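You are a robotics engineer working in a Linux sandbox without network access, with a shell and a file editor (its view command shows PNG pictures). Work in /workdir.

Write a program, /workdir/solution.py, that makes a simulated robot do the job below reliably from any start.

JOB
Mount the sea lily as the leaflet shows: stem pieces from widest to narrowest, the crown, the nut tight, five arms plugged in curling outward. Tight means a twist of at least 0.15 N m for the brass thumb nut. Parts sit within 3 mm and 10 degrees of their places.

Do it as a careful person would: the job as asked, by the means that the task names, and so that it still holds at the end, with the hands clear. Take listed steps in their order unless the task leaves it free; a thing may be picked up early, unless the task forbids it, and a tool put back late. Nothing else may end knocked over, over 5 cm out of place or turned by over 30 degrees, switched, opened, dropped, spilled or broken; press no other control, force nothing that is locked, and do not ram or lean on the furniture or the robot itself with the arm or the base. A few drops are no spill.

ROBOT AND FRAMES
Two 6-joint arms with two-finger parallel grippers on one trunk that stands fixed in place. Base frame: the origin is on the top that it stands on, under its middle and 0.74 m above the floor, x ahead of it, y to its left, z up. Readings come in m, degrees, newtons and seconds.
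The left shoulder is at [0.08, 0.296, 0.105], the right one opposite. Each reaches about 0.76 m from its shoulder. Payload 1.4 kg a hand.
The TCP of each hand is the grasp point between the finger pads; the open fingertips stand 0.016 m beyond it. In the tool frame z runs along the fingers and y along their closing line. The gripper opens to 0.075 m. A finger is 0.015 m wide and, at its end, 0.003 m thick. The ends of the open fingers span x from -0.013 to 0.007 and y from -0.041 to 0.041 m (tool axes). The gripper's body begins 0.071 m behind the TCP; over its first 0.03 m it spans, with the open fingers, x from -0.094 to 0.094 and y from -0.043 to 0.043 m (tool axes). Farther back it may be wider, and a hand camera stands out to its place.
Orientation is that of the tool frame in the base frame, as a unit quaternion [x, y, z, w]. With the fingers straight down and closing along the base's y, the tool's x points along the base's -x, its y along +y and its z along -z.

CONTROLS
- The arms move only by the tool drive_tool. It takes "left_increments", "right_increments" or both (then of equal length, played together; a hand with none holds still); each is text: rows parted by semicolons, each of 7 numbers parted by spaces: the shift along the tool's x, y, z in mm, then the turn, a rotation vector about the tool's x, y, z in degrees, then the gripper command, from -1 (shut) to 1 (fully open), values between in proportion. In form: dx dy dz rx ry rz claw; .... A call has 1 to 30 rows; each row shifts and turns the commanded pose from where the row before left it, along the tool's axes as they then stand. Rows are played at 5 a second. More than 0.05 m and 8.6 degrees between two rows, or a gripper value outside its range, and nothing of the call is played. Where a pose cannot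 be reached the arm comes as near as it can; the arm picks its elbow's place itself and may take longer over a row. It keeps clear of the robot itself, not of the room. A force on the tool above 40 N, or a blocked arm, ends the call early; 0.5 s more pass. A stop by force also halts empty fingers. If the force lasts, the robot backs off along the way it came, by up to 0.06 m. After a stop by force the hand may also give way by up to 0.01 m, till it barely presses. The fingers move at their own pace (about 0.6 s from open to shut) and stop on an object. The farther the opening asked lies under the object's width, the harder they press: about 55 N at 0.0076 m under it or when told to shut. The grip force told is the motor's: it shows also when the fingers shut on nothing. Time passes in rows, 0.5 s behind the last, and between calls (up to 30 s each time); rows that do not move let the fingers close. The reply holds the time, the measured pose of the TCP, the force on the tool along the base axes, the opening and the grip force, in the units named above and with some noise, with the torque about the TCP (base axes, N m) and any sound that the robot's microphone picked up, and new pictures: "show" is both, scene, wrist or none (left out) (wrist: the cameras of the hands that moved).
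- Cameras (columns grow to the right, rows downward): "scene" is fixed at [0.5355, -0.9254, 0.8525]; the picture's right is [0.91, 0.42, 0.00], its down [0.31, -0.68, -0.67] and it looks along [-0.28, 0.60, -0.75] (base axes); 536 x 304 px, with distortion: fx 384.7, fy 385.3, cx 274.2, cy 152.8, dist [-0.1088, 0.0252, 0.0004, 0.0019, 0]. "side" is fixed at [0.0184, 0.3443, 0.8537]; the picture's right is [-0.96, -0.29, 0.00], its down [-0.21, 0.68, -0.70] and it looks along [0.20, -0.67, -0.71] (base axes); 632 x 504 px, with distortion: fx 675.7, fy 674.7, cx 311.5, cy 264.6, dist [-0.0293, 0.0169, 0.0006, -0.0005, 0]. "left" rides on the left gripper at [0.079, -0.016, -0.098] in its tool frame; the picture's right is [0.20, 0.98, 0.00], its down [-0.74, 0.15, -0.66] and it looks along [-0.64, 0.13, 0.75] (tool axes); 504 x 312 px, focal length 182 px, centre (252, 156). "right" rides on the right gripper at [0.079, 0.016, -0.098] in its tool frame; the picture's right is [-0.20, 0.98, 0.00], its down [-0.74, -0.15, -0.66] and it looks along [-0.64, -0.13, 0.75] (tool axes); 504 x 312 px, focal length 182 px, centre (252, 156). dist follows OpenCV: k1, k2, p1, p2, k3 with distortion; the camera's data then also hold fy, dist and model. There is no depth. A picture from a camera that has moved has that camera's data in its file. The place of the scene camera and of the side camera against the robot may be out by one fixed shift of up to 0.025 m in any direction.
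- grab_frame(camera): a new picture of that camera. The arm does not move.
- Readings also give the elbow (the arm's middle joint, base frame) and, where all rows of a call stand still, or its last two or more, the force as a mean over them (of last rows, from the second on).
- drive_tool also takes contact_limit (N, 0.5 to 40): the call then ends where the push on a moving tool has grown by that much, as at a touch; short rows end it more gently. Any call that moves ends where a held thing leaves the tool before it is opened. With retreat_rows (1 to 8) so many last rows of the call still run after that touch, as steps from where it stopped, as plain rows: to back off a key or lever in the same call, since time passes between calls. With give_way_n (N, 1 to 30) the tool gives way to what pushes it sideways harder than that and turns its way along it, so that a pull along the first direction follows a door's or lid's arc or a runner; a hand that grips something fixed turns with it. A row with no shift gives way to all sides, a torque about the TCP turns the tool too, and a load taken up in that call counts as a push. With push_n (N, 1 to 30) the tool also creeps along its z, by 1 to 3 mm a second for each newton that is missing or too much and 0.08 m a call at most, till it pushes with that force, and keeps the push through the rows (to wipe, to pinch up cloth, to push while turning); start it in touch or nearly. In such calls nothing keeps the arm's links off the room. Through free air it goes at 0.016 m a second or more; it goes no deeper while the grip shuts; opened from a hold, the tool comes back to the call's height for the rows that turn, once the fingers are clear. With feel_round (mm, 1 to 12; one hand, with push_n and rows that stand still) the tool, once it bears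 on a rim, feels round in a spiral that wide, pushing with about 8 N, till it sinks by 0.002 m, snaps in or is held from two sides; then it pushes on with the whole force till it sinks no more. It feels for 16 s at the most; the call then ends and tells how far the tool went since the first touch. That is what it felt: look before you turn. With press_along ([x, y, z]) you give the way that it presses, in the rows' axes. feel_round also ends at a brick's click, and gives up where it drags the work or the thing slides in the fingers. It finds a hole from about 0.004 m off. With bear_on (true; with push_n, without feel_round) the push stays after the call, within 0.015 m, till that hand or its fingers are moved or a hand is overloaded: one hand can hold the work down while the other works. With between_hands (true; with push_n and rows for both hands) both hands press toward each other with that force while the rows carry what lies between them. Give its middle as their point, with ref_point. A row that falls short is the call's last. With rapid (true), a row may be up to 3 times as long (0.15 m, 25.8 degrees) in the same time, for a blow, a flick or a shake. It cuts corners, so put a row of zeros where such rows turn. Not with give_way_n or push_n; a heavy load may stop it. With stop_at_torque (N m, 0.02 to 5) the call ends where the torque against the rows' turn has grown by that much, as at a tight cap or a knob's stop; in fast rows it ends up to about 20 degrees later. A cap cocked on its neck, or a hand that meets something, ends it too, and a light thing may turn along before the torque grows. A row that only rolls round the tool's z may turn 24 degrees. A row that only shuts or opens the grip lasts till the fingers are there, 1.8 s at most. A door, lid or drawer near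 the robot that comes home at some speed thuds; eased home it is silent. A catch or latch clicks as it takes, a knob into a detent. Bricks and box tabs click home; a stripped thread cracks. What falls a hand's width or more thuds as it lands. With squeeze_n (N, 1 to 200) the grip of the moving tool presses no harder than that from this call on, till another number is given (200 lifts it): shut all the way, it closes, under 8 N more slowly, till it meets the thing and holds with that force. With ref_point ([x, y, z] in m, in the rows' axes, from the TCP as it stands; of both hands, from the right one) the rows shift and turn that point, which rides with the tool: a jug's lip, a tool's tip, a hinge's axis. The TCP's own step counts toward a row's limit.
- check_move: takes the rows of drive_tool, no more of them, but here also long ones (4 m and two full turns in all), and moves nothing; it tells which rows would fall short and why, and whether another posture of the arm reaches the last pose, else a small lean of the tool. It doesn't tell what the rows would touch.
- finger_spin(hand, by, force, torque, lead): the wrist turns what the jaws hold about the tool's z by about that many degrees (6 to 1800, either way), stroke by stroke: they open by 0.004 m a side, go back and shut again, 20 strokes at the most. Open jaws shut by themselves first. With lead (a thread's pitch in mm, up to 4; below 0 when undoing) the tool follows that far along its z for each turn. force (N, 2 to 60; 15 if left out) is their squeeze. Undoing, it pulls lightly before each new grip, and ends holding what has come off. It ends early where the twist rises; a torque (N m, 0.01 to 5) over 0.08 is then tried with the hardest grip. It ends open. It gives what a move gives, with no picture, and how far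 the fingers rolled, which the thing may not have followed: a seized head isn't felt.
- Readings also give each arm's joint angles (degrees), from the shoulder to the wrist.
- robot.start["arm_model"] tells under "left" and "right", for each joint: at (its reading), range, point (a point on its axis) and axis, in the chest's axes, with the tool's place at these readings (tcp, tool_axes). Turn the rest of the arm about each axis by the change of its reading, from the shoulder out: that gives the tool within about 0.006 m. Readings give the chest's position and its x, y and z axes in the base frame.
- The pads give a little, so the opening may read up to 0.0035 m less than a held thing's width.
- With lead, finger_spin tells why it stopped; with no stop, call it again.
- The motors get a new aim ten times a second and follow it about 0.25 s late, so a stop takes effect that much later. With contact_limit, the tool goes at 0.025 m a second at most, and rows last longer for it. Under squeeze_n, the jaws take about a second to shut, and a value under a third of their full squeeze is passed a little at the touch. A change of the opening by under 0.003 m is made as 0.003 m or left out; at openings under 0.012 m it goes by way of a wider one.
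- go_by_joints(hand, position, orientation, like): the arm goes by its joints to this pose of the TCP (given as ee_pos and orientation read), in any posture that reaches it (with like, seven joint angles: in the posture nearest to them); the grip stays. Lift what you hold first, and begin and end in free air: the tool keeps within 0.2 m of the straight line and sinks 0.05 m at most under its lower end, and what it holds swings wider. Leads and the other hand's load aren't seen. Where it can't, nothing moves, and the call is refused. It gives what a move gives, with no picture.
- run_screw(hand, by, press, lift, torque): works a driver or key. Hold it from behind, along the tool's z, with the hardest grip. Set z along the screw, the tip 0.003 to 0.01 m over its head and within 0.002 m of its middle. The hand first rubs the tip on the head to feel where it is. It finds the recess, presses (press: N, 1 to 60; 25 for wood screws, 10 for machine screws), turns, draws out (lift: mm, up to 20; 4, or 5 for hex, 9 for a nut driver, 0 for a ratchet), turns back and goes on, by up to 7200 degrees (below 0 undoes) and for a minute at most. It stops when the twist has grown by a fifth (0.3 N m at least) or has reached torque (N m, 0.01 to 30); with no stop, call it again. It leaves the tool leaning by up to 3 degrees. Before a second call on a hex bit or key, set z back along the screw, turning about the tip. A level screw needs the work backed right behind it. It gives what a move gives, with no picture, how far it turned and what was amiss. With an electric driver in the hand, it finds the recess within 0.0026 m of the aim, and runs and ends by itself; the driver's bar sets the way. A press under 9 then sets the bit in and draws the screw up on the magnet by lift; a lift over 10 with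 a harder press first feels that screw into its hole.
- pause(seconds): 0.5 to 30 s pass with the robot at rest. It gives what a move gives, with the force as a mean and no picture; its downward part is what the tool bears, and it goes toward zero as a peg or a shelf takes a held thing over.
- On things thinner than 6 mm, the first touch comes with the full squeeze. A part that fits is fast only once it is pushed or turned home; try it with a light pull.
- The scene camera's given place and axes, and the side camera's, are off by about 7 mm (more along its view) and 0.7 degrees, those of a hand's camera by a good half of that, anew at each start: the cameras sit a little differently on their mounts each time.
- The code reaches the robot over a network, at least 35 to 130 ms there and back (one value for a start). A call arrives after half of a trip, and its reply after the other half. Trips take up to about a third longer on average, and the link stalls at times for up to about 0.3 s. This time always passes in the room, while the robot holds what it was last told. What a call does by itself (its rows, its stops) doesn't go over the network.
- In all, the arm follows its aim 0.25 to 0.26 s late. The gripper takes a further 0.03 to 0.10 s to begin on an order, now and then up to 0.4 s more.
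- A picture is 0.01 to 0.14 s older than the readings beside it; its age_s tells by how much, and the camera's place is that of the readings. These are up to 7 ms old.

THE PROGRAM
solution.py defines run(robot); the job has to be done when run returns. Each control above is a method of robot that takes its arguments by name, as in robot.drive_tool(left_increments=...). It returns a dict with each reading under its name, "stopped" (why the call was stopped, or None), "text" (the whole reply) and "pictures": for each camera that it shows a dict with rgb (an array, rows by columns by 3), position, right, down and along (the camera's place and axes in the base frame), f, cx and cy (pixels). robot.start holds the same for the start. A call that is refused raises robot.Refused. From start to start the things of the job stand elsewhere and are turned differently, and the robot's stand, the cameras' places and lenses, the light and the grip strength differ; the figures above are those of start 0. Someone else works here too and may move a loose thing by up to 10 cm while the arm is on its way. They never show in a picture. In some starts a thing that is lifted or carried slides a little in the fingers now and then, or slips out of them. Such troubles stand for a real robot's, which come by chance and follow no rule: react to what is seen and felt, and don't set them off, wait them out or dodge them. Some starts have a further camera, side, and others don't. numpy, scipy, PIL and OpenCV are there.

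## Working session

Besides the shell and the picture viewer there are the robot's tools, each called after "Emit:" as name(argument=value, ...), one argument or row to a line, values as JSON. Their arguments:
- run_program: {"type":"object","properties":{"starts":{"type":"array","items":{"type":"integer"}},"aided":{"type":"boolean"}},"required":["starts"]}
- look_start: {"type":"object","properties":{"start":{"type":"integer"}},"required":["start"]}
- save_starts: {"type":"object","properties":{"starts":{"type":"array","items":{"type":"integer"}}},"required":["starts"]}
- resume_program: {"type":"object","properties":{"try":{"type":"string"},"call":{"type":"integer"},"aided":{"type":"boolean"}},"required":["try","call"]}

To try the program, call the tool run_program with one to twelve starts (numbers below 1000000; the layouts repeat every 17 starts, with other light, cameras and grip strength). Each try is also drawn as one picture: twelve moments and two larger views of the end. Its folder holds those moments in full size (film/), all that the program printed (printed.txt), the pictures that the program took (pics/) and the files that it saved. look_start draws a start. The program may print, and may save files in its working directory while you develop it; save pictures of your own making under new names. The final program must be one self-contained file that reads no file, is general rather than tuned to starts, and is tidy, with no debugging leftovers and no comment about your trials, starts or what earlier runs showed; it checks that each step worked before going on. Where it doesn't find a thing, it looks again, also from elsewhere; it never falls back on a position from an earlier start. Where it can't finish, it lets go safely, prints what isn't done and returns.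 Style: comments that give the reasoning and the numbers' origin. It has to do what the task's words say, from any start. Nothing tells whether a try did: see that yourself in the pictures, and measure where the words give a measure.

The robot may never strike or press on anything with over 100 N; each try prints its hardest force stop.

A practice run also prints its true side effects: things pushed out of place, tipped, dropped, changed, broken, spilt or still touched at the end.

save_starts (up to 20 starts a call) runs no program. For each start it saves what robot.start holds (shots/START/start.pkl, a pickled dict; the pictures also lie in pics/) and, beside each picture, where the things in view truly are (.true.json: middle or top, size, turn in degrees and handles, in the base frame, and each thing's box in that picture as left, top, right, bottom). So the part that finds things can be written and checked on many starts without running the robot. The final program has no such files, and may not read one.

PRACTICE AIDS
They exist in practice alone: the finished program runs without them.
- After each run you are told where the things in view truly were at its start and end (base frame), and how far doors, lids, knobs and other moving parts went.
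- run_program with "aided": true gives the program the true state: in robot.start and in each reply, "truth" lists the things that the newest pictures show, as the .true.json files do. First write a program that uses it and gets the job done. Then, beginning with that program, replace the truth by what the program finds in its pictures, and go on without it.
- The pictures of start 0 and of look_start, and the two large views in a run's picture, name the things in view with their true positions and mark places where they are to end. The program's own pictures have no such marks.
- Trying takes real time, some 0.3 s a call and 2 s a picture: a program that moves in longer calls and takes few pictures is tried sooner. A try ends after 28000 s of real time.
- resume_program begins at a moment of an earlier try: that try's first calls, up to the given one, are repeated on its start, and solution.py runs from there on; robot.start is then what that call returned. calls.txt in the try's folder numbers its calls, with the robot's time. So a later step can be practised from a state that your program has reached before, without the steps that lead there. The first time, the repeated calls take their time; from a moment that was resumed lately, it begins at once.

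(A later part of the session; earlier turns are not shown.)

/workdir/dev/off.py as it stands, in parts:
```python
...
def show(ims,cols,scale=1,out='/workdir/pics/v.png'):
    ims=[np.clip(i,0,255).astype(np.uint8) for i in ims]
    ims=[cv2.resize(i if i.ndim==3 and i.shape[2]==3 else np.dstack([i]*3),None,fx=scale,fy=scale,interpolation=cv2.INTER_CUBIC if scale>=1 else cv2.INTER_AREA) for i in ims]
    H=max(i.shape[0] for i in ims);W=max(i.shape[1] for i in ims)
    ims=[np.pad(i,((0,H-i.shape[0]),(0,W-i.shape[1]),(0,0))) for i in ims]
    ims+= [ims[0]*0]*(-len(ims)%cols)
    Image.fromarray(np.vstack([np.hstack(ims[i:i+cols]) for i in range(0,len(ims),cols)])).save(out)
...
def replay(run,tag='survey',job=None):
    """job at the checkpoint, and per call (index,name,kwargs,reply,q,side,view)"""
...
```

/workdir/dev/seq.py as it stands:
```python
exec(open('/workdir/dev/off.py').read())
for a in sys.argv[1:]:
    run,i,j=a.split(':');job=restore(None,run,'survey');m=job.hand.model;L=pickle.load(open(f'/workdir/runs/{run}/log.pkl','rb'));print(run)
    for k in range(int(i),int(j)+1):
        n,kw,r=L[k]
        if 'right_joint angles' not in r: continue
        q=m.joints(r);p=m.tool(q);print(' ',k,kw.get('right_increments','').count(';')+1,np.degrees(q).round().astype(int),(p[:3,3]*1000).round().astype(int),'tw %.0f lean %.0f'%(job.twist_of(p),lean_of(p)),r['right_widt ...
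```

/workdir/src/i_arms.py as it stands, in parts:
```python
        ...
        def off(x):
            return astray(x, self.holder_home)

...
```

Emit:
run_program(
  starts=[53,54,55,56,57,58,59,60,64,65,66,67],
)

```text
start 53: the program ran to its end; ended at 497 s after 169 calls; force stops 0; side effects: none; picture: runs/049_start53/film.png
truly, at the start (base frame, m): sea lily base middle [0.361, -0.298, 0.088], turned -53.0 degrees; widest stem piece middle [0.223, -0.361, 0.01], turned -82.0 degrees; wide stem piece middle [0.142, -0.254, 0.01], turned -49.0 degrees; middling stem piece middle [0.096, -0.181, 0.01], turned -8.0 degrees; narrow stem piece middle [0.157, -0.388, 0.01], turned -23.0 degrees; narrowest stem piece middle [0.244, -0.124, 0.01], turned -9.0 degrees; sea lily crown middle [0.361, -0.538, 0.015], turned -37.0 degrees; feathery arm middle [0.438, -0.417, 0.056], turned 47.0 degrees; feathery arm middle [0.463, -0.44, 0.056], turned 47.0 degrees; feathery arm middle [0.487, -0.463, 0.056], turned 47.0 degrees; feathery arm middle [0.512, -0.487, 0.056], turned 47.0 degrees; feathery arm middle [0.537, -0.51, 0.056], turned 47.0 degrees; brass thumb nut middle [0.273, -0.452, 0.006], turned -162.0 degrees; arm holder middle [0.475, -0.477, 0.011], turned -43.0 degrees
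truly, at the end (base frame, m): sea lily base middle [0.361, -0.298, 0.088], turned -53.0 degrees; widest stem piece middle [0.359, -0.301, 0.046], turned -37.0 degrees; wide stem piece middle [0.141, -0.252, 0.015], turned -6.0 degrees; middling stem piece middle [0.096, -0.181, 0.01], turned -8.0 degrees; narrow stem piece middle [0.157, -0.388, 0.01], turned -23.0 degrees; narrowest stem piece middle [0.244, -0.124, 0.01], turned -9.0 degrees; sea lily crown middle [0.361, -0.538, 0.015], turned -37.0 degrees; feathery arm middle [0.438, -0.417, 0.056], turned 47.0 degrees; feathery arm middle [0.463, -0.44, 0.056], turned 47.0 degrees; feathery arm middle [0.487, -0.463, 0.056], turned 47.0 degrees; feathery arm middle [0.512, -0.487, 0.056], turned 47.0 degrees; feathery arm middle [0.537, -0.51, 0.056], turned 47.0 degrees; brass thumb nut middle [0.273, -0.452, 0.006], turned -162.0 degrees; arm holder middle [0.475, -0.477, 0.011], turned -43.0 degrees
[103 217] inspect wide stem piece 0 0 [ 129.88 -248.23   15.5 ] [0. 1. 0.]
[103 217] inspect wide stem piece 0 0 [ 709.74 -653.72   15.5 ] [0. 1. 0.]
[105 231] inspect wide stem piece 2 0.2213 [ 382.05 -681.42   15.5 ] [0. 1. 0.]
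[107 239] inspect wide stem piece 2 0.2493 [ 258.13 -561.08   15.5 ] [0. 1. 0.]
[107 239] TROUBLE the wide stem piece is nowhere to be seen
[122 299] inspect wide stem piece 0 0 [ 130.24 -248.05   15.5 ] [-0.  1.  0.]
[122 299] inspect wide stem piece 0 0 [ 729.48 -631.89   15.5 ] [0. 1. 0.]
[124 312] inspect wide stem piece 2 0.2428 [ 335.25 -632.34   15.5 ] [0. 1. 0.]
[126 320] inspect wide stem piece 2 0.2242 [ 218.16 -519.18   15.5 ] [0. 1. 0.]
[126 320] TROUBLE the wide stem piece is nowhere to be seen
[141 380] inspect wide stem piece 0 0 [ 129.73 -247.97   15.5 ] [0. 1. 0.]
[143 393] inspect wide stem piece 2 0.2541 [ 342.25 -640.42   15.5 ] [0. 1. 0.]
[145 400] inspect wide stem piece 2 0.2085 [ 305.09 -603.16   15.5 ] [-0.  1.  0.]
[145 400] TROUBLE the wide stem piece is nowhere to be seen
[160 461] inspect wide stem piece 0 0 [ 129.57 -248.2    15.5 ] [0. 1. 0.]
[162 473] inspect wide stem piece 2 0.2024 [ 350.1  -650.87   15.5 ] [0. 1. 0.]
[164 481] inspect wide stem piece 2 0.2367 [ 261.2  -564.06   15.5 ] [0. 1. 0.]
[166 489] inspect wide stem piece 2 0.2386 [ 212.3  -515.55   15.5 ] [0. 1. 0.]
[166 489] TROUBLE the wide stem piece is nowhere to be seen
Not done: the wide stem piece is not mounted; the middling stem piece is not mounted; the narrow stem piece is not mounted; the narrowest stem piece is not mounted; the crown is not mounted; the nut is not mounted; 5 of the arms are not plugged in. Troubles: the wide stem piece is nowhere to be seen.

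start 54: the program ran to its end; ended at 2301 s after 1048 calls; force stops 0; side effects: none; picture: runs/049_start54/film.png
truly, at the start (base frame, m): sea lily base middle [0.368, -0.284, 0.088], turned -60.0 degrees; widest stem piece middle [0.199, -0.253, 0.01], turned -48.0 degrees; wide stem piece middle [0.266, -0.081, 0.01], turned -29.0 degrees; middling stem piece middle [0.118, -0.127, 0.01], turned -41.0 degrees; narrow stem piece middle [0.211, -0.32, 0.01], turned -9.0 degrees; narrowest stem piece middle [0.244, -0.147, 0.01], turned -44.0 degrees; sea lily crown middle [0.34, -0.496, 0.015], turned -49.0 degrees; feathery arm middle [0.508, -0.415, 0.056], turned 54.0 degrees; feathery arm middle [0.535, -0.435, 0.056], turned 54.0 degrees; feathery arm middle [0.563, -0.456, 0.056], turned 54.0 degrees; feathery arm middle [0.59, -0.476, 0.056], turned 54.0 degrees; feathery arm middle [0.617, -0.496, 0.056], turned 54.0 degrees; brass thumb nut middle [0.261, -0.358, 0.006], turned -150.0 degrees; sea lily leaflet middle [0.511, -0.045, 0.133], turned -40.0 degrees; arm holder middle [0.552, -0.47, 0.011], turned -36.0 degrees
truly, at the end (base frame, m): sea lily base middle [0.36, -0.287, 0.088], turned 64.0 degrees; widest stem piece middle [0.362, -0.288, 0.046], turned 92.0 degrees; wide stem piece middle [0.363, -0.288, 0.066], turned 67.0 degrees; middling stem piece middle [0.363, -0.288, 0.086], turned 30.0 degrees; narrow stem piece middle [0.363, -0.288, 0.106], turned 144.0 degrees; narrowest stem piece middle [0.363, -0.288, 0.126], turned 43.0 degrees; sea lily crown middle [0.362, -0.288, 0.151], turned 134.0 degrees; feathery arm middle [0.345, -0.252, 0.201], turned 116.0 degrees; feathery arm middle [0.323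, -0.293, 0.201], turned -172.0 degrees; feathery arm middle [0.354, -0.327, 0.201], turned -100.0 degrees; feathery arm middle [0.397, -0.307, 0.201], turned -28.0 degrees; feathery arm middle [0.479, -0.164, 0.035], turned -138.0 degrees; brass thumb nut middle [0.363, -0.288, 0.172], turned -23.0 degrees; sea lily leaflet middle [0.511, -0.045, 0.133], turned -40.0 degrees; arm holder middle [0.55, -0.472, 0.011], turned -36.0 degrees
[355 810] JAM 0.007779
[483 1120] no rim
[489 1147] no rim
[658 1481] TROUBLE an arm does not go into its socket
[823 1808] TROUBLE an arm does not go into its socket
[992 2141] JAM 0.0004643
[993 2143]    >> drive_tool {} heard: thud, thud
[1005 2174] TROUBLE the fingers did not get the arm
[1014 2200] TROUBLE the fingers did not get the arm
[1023 2228] TROUBLE the fingers did not get the arm
[1030 2252] TROUBLE the fingers did not get the arm
[1047 2297] DONE [] 124.8 -1.181
Not done: the base is not back in its place. Troubles: an arm does not go into its socket; the fingers did not get the arm.

start 55: the program ran to its end; ended at 1297 s after 571 calls; force stops 0; side effects: none; picture: runs/049_start55/film.png
truly, at the start (base frame, m): sea lily base middle [0.338, -0.247, 0.088], turned -32.0 degrees; widest stem piece middle [0.155, -0.276, 0.01], turned -26.0 degrees; wide stem piece middle [0.227, -0.093, 0.01], turned -29.0 degrees; middling stem piece middle [0.076, -0.125, 0.01], turned -29.0 degrees; narrow stem piece middle [0.24, -0.375, 0.01], turned -26.0 degrees; narrowest stem piece middle [0.176, -0.161, 0.01], turned -37.0 degrees; sea lily crown middle [0.301, -0.523, 0.015], turned -45.0 degrees; feathery arm middle [0.506, -0.383, 0.056], turned 15.0 degrees; feathery arm middle [0.515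, -0.415, 0.056], turned 15.0 degrees; feathery arm middle [0.524, -0.448, 0.056], turned 15.0 degrees; feathery arm middle [0.532, -0.481, 0.056], turned 15.0 degrees; feathery arm middle [0.541, -0.514, 0.056], turned 15.0 degrees; brass thumb nut middle [0.194, -0.425, 0.006], turned -130.0 degrees; arm holder middle [0.506, -0.453, 0.011], turned -75.0 degrees; sea lily leaflet middle [0.502, -0.124, 0.133], turned -45.0 degrees
truly, at the end (base frame, m): sea lily base middle [0.351, -0.242, 0.088], turned -26.0 degrees; widest stem piece middle [0.35, -0.244, 0.046], turned -12.0 degrees; wide stem piece middle [0.349, -0.244, 0.066], turned -64.0 degrees; middling stem piece middle [0.35, -0.245, 0.086], turned -82.0 degrees; narrow stem piece middle [0.35, -0.244, 0.106], turned 13.0 degrees; narrowest stem piece middle [0.35, -0.245, 0.126], turned -53.0 degrees; sea lily crown middle [0.35, -0.245, 0.151], turned 43.0 degrees; feathery arm middle [0.386, -0.228, 0.201], turned 25.0 degrees; feathery arm middle [0.344, -0.205, 0.201], turned 97.0 degrees; feathery arm middle [0.311, -0.238, 0.201], turned 169.0 degrees; feathery arm middle [0.33, -0.279, 0.201], turned -119.0 degrees; feathery arm middle [0.376, -0.274, 0.201], turned -47.0 degrees; brass thumb nut middle [0.35, -0.244, 0.172], turned -77.0 degrees; arm holder middle [0.504, -0.454, 0.011], turned -74.0 degrees; sea lily leaflet middle [0.502, -0.124, 0.133], turned -45.0 degrees
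[52 92] moved widest stem piece [0.01 0.6  0.  ]
[475 1042]    >> drive_tool {} OOR: row 20 (row 20: the arm can't take that pose from this posture; short by 0.013 m and 3.0 degrees)
[519 1160] no rim
[520 1166]    >> drive_tool {} OOR: row 27 (row 27: joint 4 at its end (1 is at the shoulder); short by 0.011 m and 1.0 degrees)
[570 1292] DONE [] 5.202 -2.183
The sea lily is mounted.

start 56: the program ran to its end; ended at 711 s after 284 calls; force stops 0; side effects: none; picture: runs/049_start56/film.png
truly, at the start (base frame, m): sea lily base middle [0.382, -0.355, 0.088], turned -72.0 degrees; widest stem piece middle [0.161, -0.348, 0.01], turned -59.0 degrees; wide stem piece middle [0.333, -0.191, 0.01], turned -69.0 degrees; middling stem piece middle [0.18, -0.156, 0.01], turned -27.0 degrees; narrow stem piece middle [0.268, -0.468, 0.01], turned -43.0 degrees; narrowest stem piece middle [0.215, -0.282, 0.01], turned -56.0 degrees; sea lily crown middle [0.463, -0.537, 0.015], turned -73.0 degrees; feathery arm middle [0.591, -0.446, 0.056], turned 75.0 degrees; feathery arm middle [0.624, -0.455, 0.056], turned 75.0 degrees; feathery arm middle [0.657, -0.464, 0.056], turned 75.0 degrees; feathery arm middle [0.69, -0.472, 0.056], turned 75.0 degrees; feathery arm middle [0.723, -0.481, 0.056], turned 75.0 degrees; brass thumb nut middle [0.308, -0.514, 0.006], turned -106.0 degrees; clamp thumb nut middle [-0.113, 0.17, 0.007], turned -135.0 degrees
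truly, at the end (base frame, m): sea lily base middle [0.382, -0.355, 0.088], turned -72.0 degrees; widest stem piece middle [0.38, -0.357, 0.046], turned -7.0 degrees; wide stem piece middle [0.379, -0.357, 0.066], turned -100.0 degrees; middling stem piece middle [0.38, -0.357, 0.086], turned -68.0 degrees; narrow stem piece middle [0.38, -0.356, 0.106], turned -13.0 degrees; narrowest stem piece middle [0.38, -0.357, 0.126], turned -34.0 degrees; sea lily crown middle [0.38, -0.357, 0.151], turned -72.0 degrees; feathery arm middle [0.591, -0.446, 0.056], turned 75.0 degrees; feathery arm middle [0.624, -0.455, 0.056], turned 75.0 degrees; feathery arm middle [0.657, -0.464, 0.056], turned 75.0 degrees; feathery arm middle [0.69, -0.472, 0.056], turned 75.0 degrees; feathery arm middle [0.723, -0.481, 0.056], turned 75.0 degrees; brass thumb nut middle [0.109, -0.3, 0.012], turned 0.0 degrees; clamp thumb nut middle [-0.113, 0.17, 0.007], turned -135.0 degrees
[190 394]    >> drive_tool {} heard: thud
[193 399] TROUBLE the nut has come off the rod
[215 468] inspect nut 2 0.2852 [ 297.36 -590.53   11.3 ] [0. 1. 0.]
[217 476] inspect nut 2 0.2424 [ 320.68 -612.68   11.3 ] [0. 1. 0.]
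[219 484] inspect nut 2 0.2951 [ 198.07 -490.17   11.3 ] [0. 1. 0.]
[221 491] inspect nut 2 0.2612 [ 314.84 -607.41   11.3 ] [0. 1. 0.]
[221 491] TROUBLE the nut is nowhere to be seen
[243 565] inspect nut 2 0.286 [ 283.21 -576.18   11.3 ] [0. 1. 0.]
[245 573] inspect nut 2 0.2071 [ 321.6  -619.77    6.  ] [0. 0. 1.]
[247 581] inspect nut 2 0.2761 [ 199.59 -492.07   11.3 ] [0. 1. 0.]
[249 589] inspect nut 2 0.2713 [ 314.   -607.06   11.3 ] [0. 1. 0.]
[249 589] TROUBLE the nut is nowhere to be seen
[274 667] inspect nut 2 0.2781 [ 292.32 -585.13   11.3 ] [0. 1. 0.]
[276 675] inspect nut 2 0.2396 [ 383.38 -677.01   11.3 ] [0. 1. 0.]
[278 685] inspect nut 2 0.2879 [ 180.71 -473.36   11.3 ] [0. 1. 0.]
[281 702] inspect nut 2 0 [ 595.07 -433.47   11.3 ] [0. 0. 1.]
[281 702] TROUBLE the nut is nowhere to be seen
Not done: the nut is not mounted; 5 of the arms are not plugged in. Troubles: the nut has come off the rod; the nut is nowhere to be seen.

start 57: the program ran to its end; ended at 1336 s after 576 calls; force stops 0; side effects: none; picture: runs/049_start57/film.png
truly, at the start (base frame, m): sea lily base middle [0.338, -0.255, 0.088], turned -44.0 degrees; widest stem piece middle [0.159, -0.268, 0.01], turned -32.0 degrees; wide stem piece middle [0.247, -0.162, 0.01], turned -58.0 degrees; middling stem piece middle [0.132, -0.099, 0.01], turned -79.0 degrees; narrow stem piece middle [0.158, -0.357, 0.01], turned -63.0 degrees; narrowest stem piece middle [0.213, -0.117, 0.01], turned -63.0 degrees; sea lily crown middle [0.305, -0.485, 0.015], turned -53.0 degrees; feathery arm middle [0.486, -0.403, 0.056], turned 22.0 degrees; feathery arm middle [0.498, -0.434, 0.056], turned 22.0 degrees; feathery arm middle [0.511, -0.466, 0.056], turned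 22.0 degrees; feathery arm middle [0.523, -0.498, 0.056], turned 22.0 degrees; feathery arm middle [0.536, -0.529, 0.056], turned 22.0 degrees; brass thumb nut middle [0.238, -0.422, 0.006], turned -125.0 degrees; arm holder middle [0.494, -0.473, 0.011], turned -68.0 degrees; sea lily leaflet middle [0.456, -0.07, 0.133], turned -54.0 degrees
truly, at the end (base frame, m): sea lily base middle [0.346, -0.251, 0.088], turned -38.0 degrees; widest stem piece middle [0.344, -0.254, 0.046], turned -31.0 degrees; wide stem piece middle [0.344, -0.254, 0.066], turned -84.0 degrees; middling stem piece middle [0.344, -0.254, 0.086], turned -139.0 degrees; narrow stem piece middle [0.344, -0.254, 0.106], turned 28.0 degrees; narrowest stem piece middle [0.345, -0.253, 0.126], turned -90.0 degrees; sea lily crown middle [0.344, -0.254, 0.151], turned -112.0 degrees; feathery arm middle [0.383, -0.244, 0.201], turned 14.0 degrees; feathery arm middle [0.346, -0.214, 0.201], turned 86.0 degrees; feathery arm middle [0.307, -0.24, 0.201], turned 158.0 degrees; feathery arm middle [0.319, -0.285, 0.201], turned -130.0 degrees; feathery arm middle [0.364, -0.289, 0.201], turned -58.0 degrees; brass thumb nut middle [0.344, -0.254, 0.172], turned -94.0 degrees; arm holder middle [0.491, -0.47, 0.011], turned -69.0 degrees; sea lily leaflet middle [0.456, -0.07, 0.133], turned -54.0 degrees
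[53 89] moved widest stem piece [-0.23  1.77  0.  ]
[180 346]    >> drive_tool {'show': 'wrist'} heard: thud stopped in row 8 (right hand): the held thing left the tool
[180 346] TROUBLE a part slipped out of the fingers
[200 424] inspect crown 2 0.8404 [ 382.32 -485.95   15.  ] [ 0.  0. -1.]
[203 436] not seen crown 0.8988 [-0.54 -1.71  0.    0.    0.    0.  ]
[575 1331] DONE [] 5.861 -0.05574
The sea lily is mounted.

start 58: the program ran to its end; ended at 1260 s after 557 calls; force stops 0; side effects: none; picture: runs/049_start58/film.png
truly, at the start (base frame, m): sea lily base middle [0.366, -0.255, 0.088], turned -62.0 degrees; widest stem piece middle [0.181, -0.246, 0.01], turned -46.0 degrees; wide stem piece middle [0.303, -0.081, 0.01], turned -25.0 degrees; middling stem piece middle [0.127, -0.094, 0.01], turned -13.0 degrees; narrow stem piece middle [0.149, -0.357, 0.01], turned -11.0 degrees; narrowest stem piece middle [0.199, -0.155, 0.01], turned -62.0 degrees; sea lily crown middle [0.411, -0.507, 0.015], turned -32.0 degrees; feathery arm middle [0.462, -0.396, 0.056], turned 70.0 degrees; feathery arm middle [0.494, -0.407, 0.056], turned 70.0 degrees; feathery arm middle [0.526, -0.418, 0.056], turned 70.0 degrees; feathery arm middle [0.558, -0.43, 0.056], turned 70.0 degrees; feathery arm middle [0.59, -0.441, 0.056], turned 70.0 degrees; brass thumb nut middle [0.326, -0.429, 0.006], turned -161.0 degrees; arm holder middle [0.52, -0.436, 0.011], turned -20.0 degrees
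truly, at the end (base frame, m): sea lily base middle [0.369, -0.257, 0.088], turned -53.0 degrees; widest stem piece middle [0.367, -0.259, 0.046], turned -7.0 degrees; wide stem piece middle [0.367, -0.259, 0.066], turned -56.0 degrees; middling stem piece middle [0.367, -0.26, 0.086], turned -72.0 degrees; narrow stem piece middle [0.367, -0.259, 0.106], turned 33.0 degrees; narrowest stem piece middle [0.366, -0.259, 0.126], turned -94.0 degrees; sea lily crown middle [0.366, -0.259, 0.151], turned 14.0 degrees; feathery arm middle [0.406, -0.26, 0.201], turned -4.0 degrees; feathery arm middle [0.382, -0.222, 0.201], turned 68.0 degrees; feathery arm middle [0.335, -0.234, 0.201], turned 140.0 degrees; feathery arm middle [0.333, -0.281, 0.201], turned -148.0 degrees; feathery arm middle [0.376, -0.298, 0.201], turned -76.0 degrees; brass thumb nut middle [0.367, -0.259, 0.172], turned -136.0 degrees; arm holder middle [0.52, -0.436, 0.011], turned -19.0 degrees
[125 241] moved narrow stem piece [-0.72 -0.27  0.  ]
[556 1257] DONE [] 8.525 -1.636
The sea lily is mounted.

start 59: the program ran to its end; ended at 1185 s after 500 calls; force stops 0; side effects: none; picture: runs/049_start59/film.png
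truly, at the start (base frame, m): sea lily base middle [0.318, -0.253, 0.088], turned -37.0 degrees; widest stem piece middle [0.166, -0.275, 0.01], turned -44.0 degrees; wide stem piece middle [0.157, -0.083, 0.01], turned -11.0 degrees; middling stem piece middle [0.149, -0.206, 0.01], turned -55.0 degrees; narrow stem piece middle [0.214, -0.336, 0.01], turned -14.0 degrees; narrowest stem piece middle [0.195, -0.133, 0.01], turned -29.0 degrees; sea lily crown middle [0.381, -0.449, 0.015], turned -52.0 degrees; feathery arm middle [0.488, -0.38, 0.056], turned 58.0 degrees; feathery arm middle [0.517, -0.398, 0.056], turned 58.0 degrees; feathery arm middle [0.546, -0.417, 0.056], turned 58.0 degrees; feathery arm middle [0.574, -0.435, 0.056], turned 58.0 degrees; feathery arm middle [0.603, -0.453, 0.056], turned 58.0 degrees; brass thumb nut middle [0.246, -0.457, 0.006], turned -164.0 degrees; sea lily leaflet middle [0.511, -0.088, 0.133], turned -31.0 degrees; arm holder middle [0.536, -0.432, 0.011], turned -32.0 degrees
truly, at the end (base frame, m): sea lily base middle [0.324, -0.249, 0.088], turned -32.0 degrees; widest stem piece middle [0.323, -0.252, 0.046], turned -3.0 degrees; wide stem piece middle [0.323, -0.252, 0.066], turned -62.0 degrees; middling stem piece middle [0.323, -0.253, 0.086], turned -48.0 degrees; narrow stem piece middle [0.323, -0.253, 0.106], turned 34.0 degrees; narrowest stem piece middle [0.323, -0.252, 0.126], turned -62.0 degrees; sea lily crown middle [0.323, -0.252, 0.151], turned -27.0 degrees; feathery arm middle [0.358, -0.234, 0.201], turned 26.0 degrees; feathery arm middle [0.315, -0.213, 0.201], turned 99.0 degrees; feathery arm middle [0.283, -0.247, 0.201], turned 171.0 degrees; feathery arm middle [0.304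, -0.288, 0.201], turned -117.0 degrees; feathery arm middle [0.35, -0.282, 0.201], turned -45.0 degrees; brass thumb nut middle [0.323, -0.252, 0.172], turned -135.0 degrees; arm holder middle [0.534, -0.433, 0.011], turned -32.0 degrees; sea lily leaflet middle [0.511, -0.088, 0.133], turned -31.0 degrees
[323 755] JAM 0.00963
[436 1022]    >> drive_tool {} OOR: row 20 (row 20: the arm can't take that pose from this posture; short by 0.008 m and 2.0 degrees)
[499 1181] DONE [] 5.446 5.895
The sea lily is mounted.

start 60: the program ran to its end; ended at 1730 s after 761 calls; force stops 0; side effects: none; picture: runs/049_start60/film.png
truly, at the start (base frame, m): sea lily base middle [0.323, -0.278, 0.088], turned -8.0 degrees; widest stem piece middle [0.135, -0.23, 0.01], turned -30.0 degrees; wide stem piece middle [0.188, -0.128, 0.01], turned -45.0 degrees; middling stem piece middle [0.116, -0.174, 0.01], turned -38.0 degrees; narrow stem piece middle [0.182, -0.366, 0.01], turned -60.0 degrees; narrowest stem piece middle [0.16, -0.319, 0.01], turned -54.0 degrees; sea lily crown middle [0.236, -0.477, 0.015], turned -41.0 degrees; feathery arm middle [0.508, -0.415, 0.056], turned 55.0 degrees; feathery arm middle [0.535, -0.434, 0.056], turned 55.0 degrees; feathery arm middle [0.563, -0.454, 0.056], turned 55.0 degrees; feathery arm middle [0.591, -0.474, 0.056], turned 55.0 degrees; feathery arm middle [0.619, -0.493, 0.056], turned 55.0 degrees; brass thumb nut middle [0.387, -0.454, 0.006], turned -121.0 degrees; arm holder middle [0.552, -0.469, 0.011], turned -35.0 degrees
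truly, at the end (base frame, m): sea lily base middle [0.324, -0.273, 0.088], turned -8.0 degrees; widest stem piece middle [0.324, -0.277, 0.046], turned -57.0 degrees; wide stem piece middle [0.324, -0.276, 0.066], turned -94.0 degrees; middling stem piece middle [0.324, -0.277, 0.086], turned -59.0 degrees; narrow stem piece middle [0.324, -0.277, 0.106], turned -5.0 degrees; narrowest stem piece middle [0.324, -0.277, 0.126], turned -21.0 degrees; sea lily crown middle [0.324, -0.277, 0.151], turned -11.0 degrees; feathery arm middle [0.353, -0.249, 0.201], turned 43.0 degrees; feathery arm middle [0.306, -0.241, 0.201], turned 115.0 degrees; feathery arm middle [0.284, -0.281, 0.201], turned -173.0 degrees; feathery arm middle [0.315, -0.316, 0.201], turned -101.0 degrees; feathery arm middle [0.358, -0.297, 0.201], turned -29.0 degrees; brass thumb nut middle [0.324, -0.276, 0.172], turned -109.0 degrees; arm holder middle [0.55, -0.469, 0.011], turned -36.0 degrees
[53 94] moved widest stem piece [-2.01  0.53  0.  ]
[181 319] moved narrowest stem piece [-2.55  0.45  0.  ]
[204 365] not seen crown 0.5421 [ 2.75 -2.12  0.    0.    0.    0.  ]
[357 673] TROUBLE the crown does not go on the rod
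[373 710]    >> drive_tool {'show': 'wrist'} stopped in row 5 (right hand): the held thing left the tool
[373 710] TROUBLE a part slipped out of the fingers
[636 1358] TROUBLE the arm holder is nowhere to be seen
[672 1480]    >> drive_tool {} OOR: row 19 (row 19: the arm can't take that pose from this posture; short by 0.007 m and 1.0 degrees)
[707 1572]    >> drive_tool {} OOR: row 20 (row 20: the arm can't take that pose from this posture; short by 0.009 m and 2.0 degrees)
[760 1727] DONE [] 0.4855 -4.802
The sea lily is mounted.

start 64: the program ran to its end; ended at 1421 s after 594 calls; force stops 0; side effects: none; picture: runs/049_start64/film.png
truly, at the start (base frame, m): sea lily base middle [0.328, -0.278, 0.088], turned -42.0 degrees; widest stem piece middle [0.176, -0.251, 0.01], turned -45.0 degrees; wide stem piece middle [0.17, -0.08, 0.01], turned -27.0 degrees; middling stem piece middle [0.099, -0.116, 0.01], turned -39.0 degrees; narrow stem piece middle [0.231, -0.449, 0.01], turned -7.0 degrees; narrowest stem piece middle [0.235, -0.202, 0.01], turned -52.0 degrees; sea lily crown middle [0.395, -0.523, 0.015], turned -20.0 degrees; feathery arm middle [0.462, -0.406, 0.056], turned 73.0 degrees; feathery arm middle [0.494, -0.416, 0.056], turned 73.0 degrees; feathery arm middle [0.527, -0.426, 0.056], turned 73.0 degrees; feathery arm middle [0.559, -0.436, 0.056], turned 73.0 degrees; feathery arm middle [0.592, -0.447, 0.056], turned 73.0 degrees; brass thumb nut middle [0.267, -0.406, 0.006], turned -103.0 degrees; sea lily leaflet middle [0.516, -0.032, 0.133], turned -51.0 degrees; arm holder middle [0.521, -0.444, 0.011], turned -17.0 degrees
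truly, at the end (base frame, m): sea lily base middle [0.335, -0.276, 0.088], turned -37.0 degrees; widest stem piece middle [0.334, -0.278, 0.046], turned -26.0 degrees; wide stem piece middle [0.334, -0.278, 0.066], turned -48.0 degrees; middling stem piece middle [0.334, -0.278, 0.086], turned -95.0 degrees; narrow stem piece middle [0.334, -0.279, 0.106], turned 46.0 degrees; narrowest stem piece middle [0.334, -0.278, 0.126], turned -98.0 degrees; sea lily crown middle [0.334, -0.279, 0.151], turned 33.0 degrees; feathery arm middle [0.373, -0.269, 0.201], turned 14.0 degrees; feathery arm middle [0.336, -0.239, 0.201], turned 87.0 degrees; feathery arm middle [0.297, -0.265, 0.201], turned 159.0 degrees; feathery arm middle [0.309, -0.31, 0.201], turned -129.0 degrees; feathery arm middle [0.355, -0.313, 0.201], turned -57.0 degrees; brass thumb nut middle [0.334, -0.278, 0.172], turned -90.0 degrees; arm holder middle [0.519, -0.443, 0.011], turned -18.0 degrees; sea lily leaflet middle [0.516, -0.032, 0.133], turned -51.0 degrees
[39 114] moved wide stem piece [ -3.33 -75.19   0.  ]
[593 1418] DONE [] 5.395 -2.096
The sea lily is mounted.

start 65: the program ran to its end; ended at 1474 s after 605 calls; force stops 0; side effects: none; picture: runs/049_start65/film.png
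truly, at the start (base frame, m): sea lily base middle [0.421, -0.342, 0.088], turned -31.0 degrees; widest stem piece middle [0.227, -0.468, 0.01], turned -45.0 degrees; wide stem piece middle [0.324, -0.246, 0.01], turned -55.0 degrees; middling stem piece middle [0.202, -0.137, 0.01], turned -71.0 degrees; narrow stem piece middle [0.197, -0.361, 0.01], turned -21.0 degrees; narrowest stem piece middle [0.311, -0.392, 0.01], turned -59.0 degrees; sea lily crown middle [0.401, -0.531, 0.015], turned -83.0 degrees; feathery arm middle [0.526, -0.439, 0.056], turned 77.0 degrees; feathery arm middle [0.559, -0.447, 0.056], turned 77.0 degrees; feathery arm middle [0.593, -0.455, 0.056], turned 77.0 degrees; feathery arm middle [0.626, -0.463, 0.056], turned 77.0 degrees; feathery arm middle [0.659, -0.47, 0.056], turned 77.0 degrees; brass thumb nut middle [0.309, -0.458, 0.006], turned -145.0 degrees; clamp thumb nut middle [-0.113, 0.17, 0.007], turned -135.0 degrees; arm holder middle [0.588, -0.473, 0.011], turned -13.0 degrees
truly, at the end (base frame, m): sea lily base middle [0.418, -0.341, 0.088], turned 119.0 degrees; widest stem piece middle [0.42, -0.339, 0.046], turned 143.0 degrees; wide stem piece middle [0.42, -0.339, 0.066], turned 74.0 degrees; middling stem piece middle [0.421, -0.339, 0.086], turned 22.0 degrees; narrow stem piece middle [0.42, -0.34, 0.106], turned 166.0 degrees; narrowest stem piece middle [0.421, -0.339, 0.126], turned 108.0 degrees; sea lily crown middle [0.42, -0.339, 0.151], turned 125.0 degrees; feathery arm middle [0.38, -0.338, 0.201], turned 179.0 degrees; feathery arm middle [0.406, -0.376, 0.201], turned -109.0 degrees; feathery arm middle [0.451, -0.363, 0.201], turned -37.0 degrees; feathery arm middle [0.527, -0.28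, 0.039], turned -134.0 degrees; feathery arm middle [0.659, -0.48, 0.056], turned 96.0 degrees; brass thumb nut middle [0.42, -0.339, 0.172], turned 10.0 degrees; arm holder middle [0.594, -0.505, 0.011], turned 6.0 degrees; clamp thumb nut middle [-0.113, 0.17, 0.007], turned -135.0 degrees
[93 220]    >> drive_tool {} OOR: row 1 (row 1: the arm would meet the robot's body; short by 0.004 m and 1.0 degrees)
[94 221]    >> drive_tool {} OOR: row 1 (row 1: the arm would meet the robot's body; short by 0.005 m and 1.0 degrees)
[505 1168] JAM 0.009201
[506 1170]    >> drive_tool {} heard: thud
[517 1201] TROUBLE the fingers did not get the arm
[528 1238] TROUBLE the fingers did not get the arm
[541 1283] TROUBLE the fingers did not get the arm
[554 1324] TROUBLE the fingers did not get the arm
[560 1336] TROUBLE the fingers did not get the arm
[571 1370] TROUBLE the fingers did not get the arm
[582 1401] TROUBLE the fingers did not get the arm
[589 1428] TROUBLE the fingers did not get the arm
[604 1470] DONE [] 149.6 5.705
Not done: 1 of the arms are not plugged in; the base is not back in its place. Troubles: the fingers did not get the arm.

start 66: the program ran to its end; ended at 1178 s after 482 calls; force stops 0; side effects: none; picture: runs/049_start66/film.png
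truly, at the start (base frame, m): sea lily base middle [0.365, -0.308, 0.088], turned -40.0 degrees; widest stem piece middle [0.197, -0.268, 0.01], turned -17.0 degrees; wide stem piece middle [0.124, -0.157, 0.01], turned -27.0 degrees; middling stem piece middle [0.185, -0.115, 0.01], turned -80.0 degrees; narrow stem piece middle [0.216, -0.433, 0.01], turned -83.0 degrees; narrowest stem piece middle [0.243, -0.182, 0.01], turned -11.0 degrees; sea lily crown middle [0.404, -0.57, 0.015], turned -26.0 degrees; feathery arm middle [0.574, -0.447, 0.056], turned 9.0 degrees; feathery arm middle [0.58, -0.481, 0.056], turned 9.0 degrees; feathery arm middle [0.585, -0.514, 0.056], turned 9.0 degrees; feathery arm middle [0.591, -0.548, 0.056], turned 9.0 degrees; feathery arm middle [0.596, -0.581, 0.056], turned 9.0 degrees; brass thumb nut middle [0.289, -0.48, 0.006], turned -98.0 degrees; sea lily leaflet middle [0.486, -0.044, 0.133], turned -58.0 degrees; arm holder middle [0.567, -0.517, 0.011], turned -81.0 degrees
truly, at the end (base frame, m): sea lily base middle [0.373, -0.301, 0.088], turned -35.0 degrees; widest stem piece middle [0.371, -0.303, 0.046], turned 13.0 degrees; wide stem piece middle [0.371, -0.303, 0.066], turned -82.0 degrees; middling stem piece middle [0.372, -0.303, 0.086], turned -135.0 degrees; narrow stem piece middle [0.371, -0.303, 0.106], turned -39.0 degrees; narrowest stem piece middle [0.371, -0.303, 0.126], turned -42.0 degrees; sea lily crown middle [0.371, -0.303, 0.151], turned 34.0 degrees; feathery arm middle [0.409, -0.292, 0.201], turned 15.0 degrees; feathery arm middle [0.372, -0.263, 0.201], turned 88.0 degrees; feathery arm middle [0.334, -0.29, 0.201], turned 160.0 degrees; feathery arm middle [0.347, -0.334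, 0.201], turned -128.0 degrees; feathery arm middle [0.393, -0.336, 0.201], turned -56.0 degrees; brass thumb nut middle [0.371, -0.303, 0.172], turned -73.0 degrees; sea lily leaflet middle [0.486, -0.044, 0.133], turned -58.0 degrees; arm holder middle [0.565, -0.514, 0.011], turned -81.0 degrees
[481 1171] DONE [] 5.12 -1.533
The sea lily is mounted.

start 67: the program ran to its end; ended at 1537 s after 785 calls; force stops 0; side effects: none; picture: runs/049_start67/film.png
truly, at the start (base frame, m): sea lily base middle [0.338, -0.31, 0.088], turned -39.0 degrees; widest stem piece middle [0.133, -0.359, 0.01], turned -73.0 degrees; wide stem piece middle [0.147, -0.102, 0.01], turned -48.0 degrees; middling stem piece middle [0.234, -0.23, 0.01], turned -38.0 degrees; narrow stem piece middle [0.166, -0.418, 0.01], turned -20.0 degrees; narrowest stem piece middle [0.245, -0.182, 0.01], turned -19.0 degrees; sea lily crown middle [0.372, -0.511, 0.015], turned -29.0 degrees; feathery arm middle [0.467, -0.41, 0.056], turned 42.0 degrees; feathery arm middle [0.489, -0.435, 0.056], turned 42.0 degrees; feathery arm middle [0.512, -0.46, 0.056], turned 42.0 degrees; feathery arm middle [0.535, -0.485, 0.056], turned 42.0 degrees; feathery arm middle [0.558, -0.511, 0.056], turned 42.0 degrees; brass thumb nut middle [0.258, -0.377, 0.006], turned -134.0 degrees; sea lily leaflet middle [0.483, -0.043, 0.133], turned -47.0 degrees; arm holder middle [0.499, -0.473, 0.011], turned -48.0 degrees
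truly, at the end (base frame, m): sea lily base middle [0.343, -0.308, 0.088], turned -33.0 degrees; widest stem piece middle [0.342, -0.311, 0.046], turned 27.0 degrees; wide stem piece middle [0.341, -0.31, 0.066], turned -114.0 degrees; middling stem piece middle [0.342, -0.311, 0.086], turned -33.0 degrees; narrow stem piece middle [0.342, -0.311, 0.106], turned 54.0 degrees; narrowest stem piece middle [0.342, -0.311, 0.126], turned -52.0 degrees; sea lily crown middle [0.342, -0.31, 0.151], turned 36.0 degrees; feathery arm middle [0.379, -0.298, 0.201], turned 17.0 degrees; feathery arm middle [0.341, -0.27, 0.201], turned 90.0 degrees; feathery arm middle [0.304, -0.299, 0.201], turned 162.0 degrees; feathery arm middle [0.319, -0.343, 0.201], turned -126.0 degrees; feathery arm middle [0.365, -0.342, 0.201], turned -54.0 degrees; brass thumb nut middle [0.342, -0.31, 0.172], turned -139.0 degrees; arm holder middle [0.496, -0.474, 0.011], turned -48.0 degrees; sea lily leaflet middle [0.483, -0.043, 0.133], turned -47.0 degrees
[138 91]    >> drive_tool {} heard: thud stopped in row 15 (right hand): the held thing left the tool
[138 91] TROUBLE a part slipped out of the fingers
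[615 1111] TROUBLE an arm does not go into its socket
[754 1444] no rim
[784 1531] DONE [] 6.308 -1.268
The sea lily is mounted.
```

```bash
cd /workdir && cat > dev/pics.py <<'E'
exec(open('/workdir/dev/off.py').read())
run=sys.argv[1];job,out=replay(run)
want=[int(a) for a in sys.argv[2].split(',')] if ',' in sys.argv[2] else range(int(sys.argv[2].split(':')[0]),int(sys.argv[2].split(':')[1])+1)
ims=[]
for o in out[1:]:
    if o and o['v'] is not None and o['i'] in want:
        im=o['v'].rgb.clip(0,255).astype(np.uint8).copy();cv2.putText(im,str(o['i']),(5,25),0,0.9,(0,255,255),2);ims.append(im)
show(ims,int(sys.argv[3]),float(sys.argv[4]))
E
grep -v " tap " runs/049_start53/more.txt | head -12 | cut -c1-200; python3 dev/seq.py 049_start53:78:90 | cut -c1-200; python3 dev/pics.py 049_start53 3:92 5 0.5
```

```text
[16] curl 2.6395695 -0.468017
[16] saved survey
[19] plan widest stem piece [ 213.16 -355.09   10.  ] -20.0 12.0 None
[23] grip widest stem piece True 0.0335 53.6 [ 1.15 -0.51  7.36]
[25] at rod 0.0335 [0.3  0.55 4.14]
[60] stack 0.9285714285714286
[84] plan wide stem piece [ 131.36 -250.34   10.  ] -45.0 -0.0 [ 225. -205.   18.  -40.   -0.]
[89] grip wide stem piece True 0.0199 53.6 [-0.46 -0.6   7.33]
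[107] saved trouble107
[110] stack 0.17857142857142858
[126] saved trouble126
[129] stack 0.17857142857142858
049_start53
  85 24 [ 22 -24 138  66  92  30] [ 156 -233   59] tw -45 lean -0 0.0456 [ 0 -1  1]
  86 6 [ 18 -29 150  60  93  27] [ 130 -255   22] tw -43 lean -0 0.0456 [ 3 -1  3]
  87 6 [ 19 -29 150  58  91  28] [ 132 -248   18] tw -46 lean -0 0.0456 [ 1 -1  0]
  88 6 [ 18 -29 151  58  92  27] [ 131 -250   17] tw -46 lean -0 0.0456 [-1  0  1]
  89 5 [ 19 -29 151  58  92  27] [ 131 -249   17] tw -46 lean -0 0.0199 [0 0 1]
  90 3 [ 19 -29 151  58  92  27] [ 131 -249   18] tw -46 lean 0 0.0456 [1 0 1]
```

View /workdir/pics/v.png

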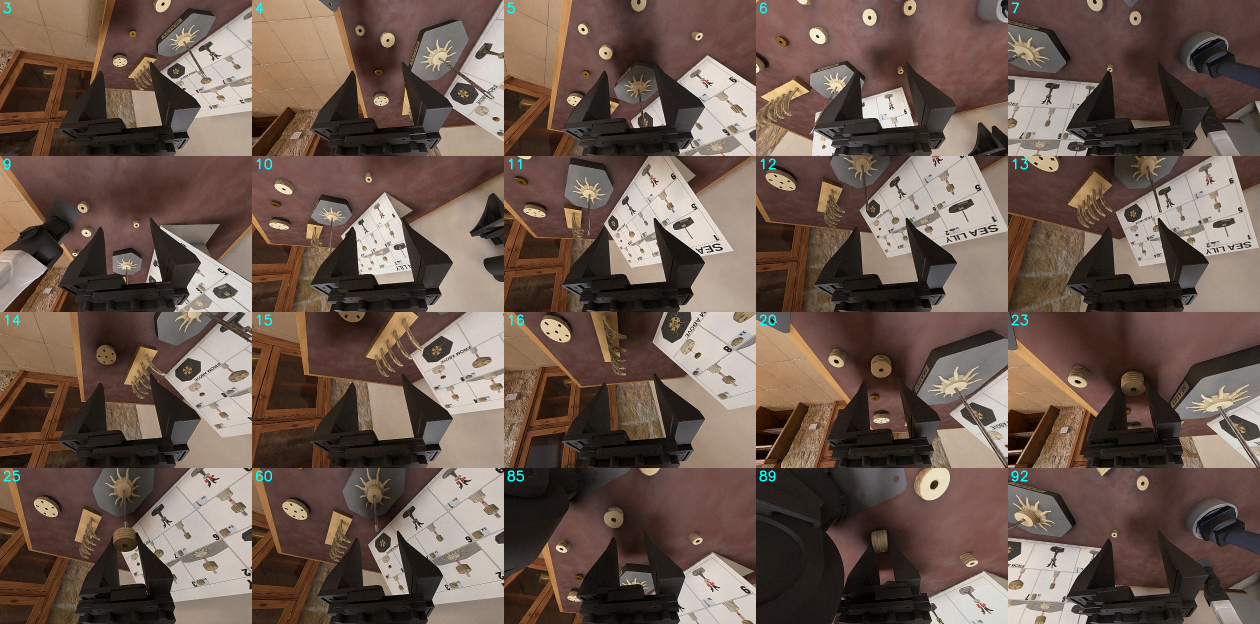

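```bash
cd /workdir && grep -E "^\[(1[6-9][0-9])\]" runs/049_start56/more.txt | cut -c1-160; python3 dev/seq.py 049_start56:176:194 | cut -c1-200; for r in runs/04[359]_*; do echo -n "${r:5} "; grep -h -E "nut touch" $r/more.txt | head -1 | cut -c1-24 | tr '\n' ' ';  grep -B1 -h -E "stroke 0 " $r/more.txt | head -2| cut -c1-100 | sed 's/.*aim/aim/' | tr '\n' ' '; grep -h "nut tight" $r/more.txt | cut -c16-22; done
```

```text
[169] align 1.0 -0.0261104696559471
[170] plan nut [ 308.79 -512.7     6.  ] 0.0 14.0 None
[176] grip nut True 0.0225 57.2 [ 2.74 -0.1  10.76]
[178] at rod 0.0225 [-0.01  0.27 -2.21]
[182] nut touch 9.809549401159023
[187]    tap 0 [0. 0.] aim -2.7 [-0.49  0.45 -3.46] [ 0.2  0.5 -0.5]
[188] stroke 0 25 0.0225 0.11 [-3.2 -0.7 -2.8]
[193] saved trouble193
049_start56
  176 5 [-39  15 112  42  90  -3] [ 310 -512   17] tw 0 lean 14 0.0225 [ 1 -1  1]
  177 3 [-39  12 106  50  90  -3] [ 309 -512   55] tw -0 lean 14 0.0225 [-2  1 -4]
  178 20 [-10  14  68  86  90  -3] [ 380 -358  211] tw -0 lean 14 0.0225 [-2  1 -3]
  179 6 [-8 14 70 85 90 -2] [ 381 -350  204] tw -1 lean 14 0.0225 [1 0 1]
  180 6 [-8 13 71 84 90 -2] [ 382 -348  203] tw -2 lean 14 0.0225 [ 7 -1  4]
  181 7 [-8 13 71 84 90 -2] [ 381 -350  202] tw -2 lean 14 0.0225 [-5  1 -5]
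  182 1 [-8 14 70 85 91 -2] [ 381 -350  207] tw -2 lean 14 0.0225 [-5  1 -5]
  183 6 [-9 14 69 85 90 -3] [ 381 -355  205] tw -1 lean 14 0.0225 [0 0 0]
  184 6 [-10  14  70  85  90  -3] [ 380 -357  206] tw -0 lean 14 0.0225 [1 0 0]
  185 6 [-10  14  69  85  89  -4] [ 381 -356  206] tw 0 lean 14 0.0225 [2 0 1]
  186 6 [-9 14 69 85 90 -4] [ 380 -355  206] tw -0 lean 14 0.0225 [ 2 -1  1]
  187 9 [-9 13 72 84 90 -3] [ 380 -355  199] tw -0 lean 14 0.0225 [0 0 0]
  188 5 [-9 14 71 85 95 21] [ 381 -354  201] tw -25 lean 14 0.0225 [-3 -1 -3]
  189 3 [-10  14  70  86  95  20] [ 381 -354  202] tw -25 lean 14 0.0335 [-1  0  0]
  190 7 [ -9  13  75  81  85 -27] [ 381 -359  187] tw 25 lean 14 0.0335 [ 3 -1  2]
  191 6 [ -9  13  75  82  84 -28] [ 381 -355  187] tw 25 lean 14 0.0335 [-3  1 -4]
  192 6 [ -9  13  75  82  84 -28] [ 379 -355  189] tw 25 lean 14 0.0335 [-1  0 -1]
  193 3 [ -9  13  75  82  84 -28] [ 379 -356  189] tw 25 lean 14 0.005 [-1  0  0]
  194 3 [ -9  13  75  82  84 -28] [ 379 -356  189] tw 25 lean 14 0.02 [-2  0 -1]
043_start34 [205] nut touch -0.01291 aim -3.0 [ 0.36 -0.44 -3.21] [0.5 2.1 0. ] [211] stroke 0 45 0.0226 0.05 [ 0.3 -0.9  1.3]  2174.7
043_start37 [194] nut touch 4.410338 aim -3.1 [ 0.49  0.12 -3.47] [ 1.7 -1.   1.3] [200] stroke 0 40 0.0221 0.11 [-1.8 -0.2  0.2]  2168.9
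043_start40 [192] nut touch -0.03398 aim -5.5 [-0.48  0.24 -4.66] [-3.7 -2.  -2.7] [199] stroke 0 54 0.0227 0.06 [ 0.  -0.8  0.8]  2175.4
043_start44 [235] nut touch -0.03613 aim -2.8 [ 0.71  0.47 -3.16] [-6.1 -0.9 -5.5] [241] stroke 0 55 0.0228 0.09 [-3.8 -0.2 -4.1]  2213.4
043_start45 [319] nut touch 0.528493 aim -5.5 [-0.07  0.49 -4.07] [ 2.4 -1.4  2.1] [325] stroke 0 49 0.0226 0.1 [-4.  -0.2 -3.4]  2172.3
043_start46 [337] nut touch 0.027433 aim -4.8 [ 0.2   0.65 -4.48] [-2.2 -0.1 -2.1] [346] stroke 0 54 0.0224 0.01 [-6.9  0.2 -6. ]  2173.4
043_start47 [172] nut touch 0.230417 aim -2.7 [ 0.56  0.18 -3.95] [ 0.7  0.9 -0.9] [178] stroke 0 55 0.022 0.13 [-2.6 -1.5 -4.1]  2179.4
043_start49 [168] nut touch -0.28324 aim -5.5 [ 3.73 -0.47 -5.38] [-1.1  0.6 -1.4] [239] stroke 0 45 0.0221 0.04 [-2.2 -1.1 -3.2]  2159.5
045_start34 [197] nut touch 0.246973 aim -5.5 [-0.19 -0.06 -4.6 ] [ 1.8 -0.8  1.9] [204] stroke 0 44 0.0226 0.07 [-0.5 -1.9  1. ]  2170.5
045_start37 [167] nut touch -0.12402 aim -5.0 [ 0.8   0.39 -4.81] [ 1.2  0.6 -0.3] [182] stroke 0 44 0.0221 0.09 [-2.5  0.7 -3.7]  2159.6
045_start44 [277] nut touch -0.20243 aim -5.2 [ 0.83  0.2  -4.65] [ 1.3 -0.4  1.2] [286] stroke 0 54 0.0228 0.08 [-2.1  0.3 -2.4]  2184.3
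045_start45 [191] nut touch 0.205146 aim -5.5 [-0.04  0.2  -4.46] [-1.3 -1.3 -1.3] [198] stroke 0 54 0.0226 0.12 [4.2 1.3 1.8]  2188.3
045_start46 [254] nut touch -0.17049 aim -2.9 [ 0.34 -0.47 -4.18] [ 5.  -0.1  2.3] [260] stroke 0 54 0.0224 0.07 [-2.5 -0.9 -4.2]  2184.2
045_start50 [459] nut touch -0.69535 aim -5.5 [ 0.75  0.34 -5.28] [-1.   0.8 -1.6] [464] stroke 0 54 0.0224 0.14 [ 1.  -0.5  1.7]  2176.1
045_start51 [191] nut touch -0.38411 aim -3.1 [ 0.05 -0.17 -3.38] [-2.4 -0.7 -3.4] [197] stroke 0 45 0.0227 0.12 [-6.5 -1.2 -8.4]  2186.0
045_start52 [167] nut touch 0.040755 aim -5.5 [ 0.48 -0.22 -4.46] [-0.3 -0.3 -1.2] [173] stroke 0 54 0.0221 0.09 [ 2.  -1.4  3. ]  2169.9
049_start53 049_start54 [172] nut touch 0.149519 aim -4.9 [-0.24  0.2  -4.51] [-2.2  0.5 -1.1] [181] stroke 0 44 0.022 0.09 [-0.2 -0.5 -0.1]  2158.3
049_start55 [228] nut touch 0.777555 aim -2.5 [-0.3  -0.2  -3.87] [-3.2  0.3 -4.3] [234] stroke 0 44 0.0225 0.08 [-0.5 -1.1  0.7]  2146.6
049_start56 [182] nut touch 9.809549 aim -2.7 [-0.49  0.45 -3.46] [ 0.2  0.5 -0.5] [188] stroke 0 25 0.0225 0.11 [-3.2 -0.7 -2.8] 049_start57 [267] nut touch 0.199748 aim -5.5 [ 0.08 -0.22 -4.31] [-2.5 -0.3 -2.2] [274] stroke 0 55 0.0226 0.09 [-2.  -1.  -1.6]  2179.5
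049_start58 [207] nut touch -0.03808 aim -3.0 [ 0.37  0.12 -4.39] [0.4 0.4 0.2] [212] stroke 0 50 0.0221 0.11 [-6.4 -1.7 -7.9]  2171.8
049_start59 [171] nut touch 0.408093 aim -2.7 [-0.25  0.13 -3.02] [-0.3  0.4 -1.1] [177] stroke 0 54 0.0226 0.11 [-3.1 -1.2 -1.8]  2187.3
049_start60 [422] nut touch -0.23838 aim -5.5 [ 1.11 -0.17 -4.91] [-0.3  1.2  1. ] [428] stroke 0 49 0.0227 0.04 [4.2 2.1 2.7]  2174.2
049_start64 [251] nut touch -0.37892 aim -5.5 [-0.23  0.41 -4.73] [-1.5 -1.2 -2. ] [258] stroke 0 55 0.0221 0.08 [-0.2 -1.9 -0.8]  2171.4
049_start65 [197] nut touch 0.522867 aim -3.0 [ 0.21 -0.49 -4.09] [-2.2  0.  -2.8] [203] stroke 0 39 0.0225 0.14 [-6.2 -1.8 -5.7]  2187.5
049_start66 [172] nut touch 0.344143 aim -5.5 [-0.03 -0.04 -4.45] [-0.5  0.7 -0.7] [179] stroke 0 49 0.0226 0.07 [-1.6 -0.2  1.6]  2171.0
049_start67 [306] nut touch -0.65882 aim -3.6 [ 0.63  0.02 -3.48] [-0.1  0.3 -0.6] [312] stroke 0 55 0.0222 0.03 [ 5.5 -1.3  2.5]  2183.5
```

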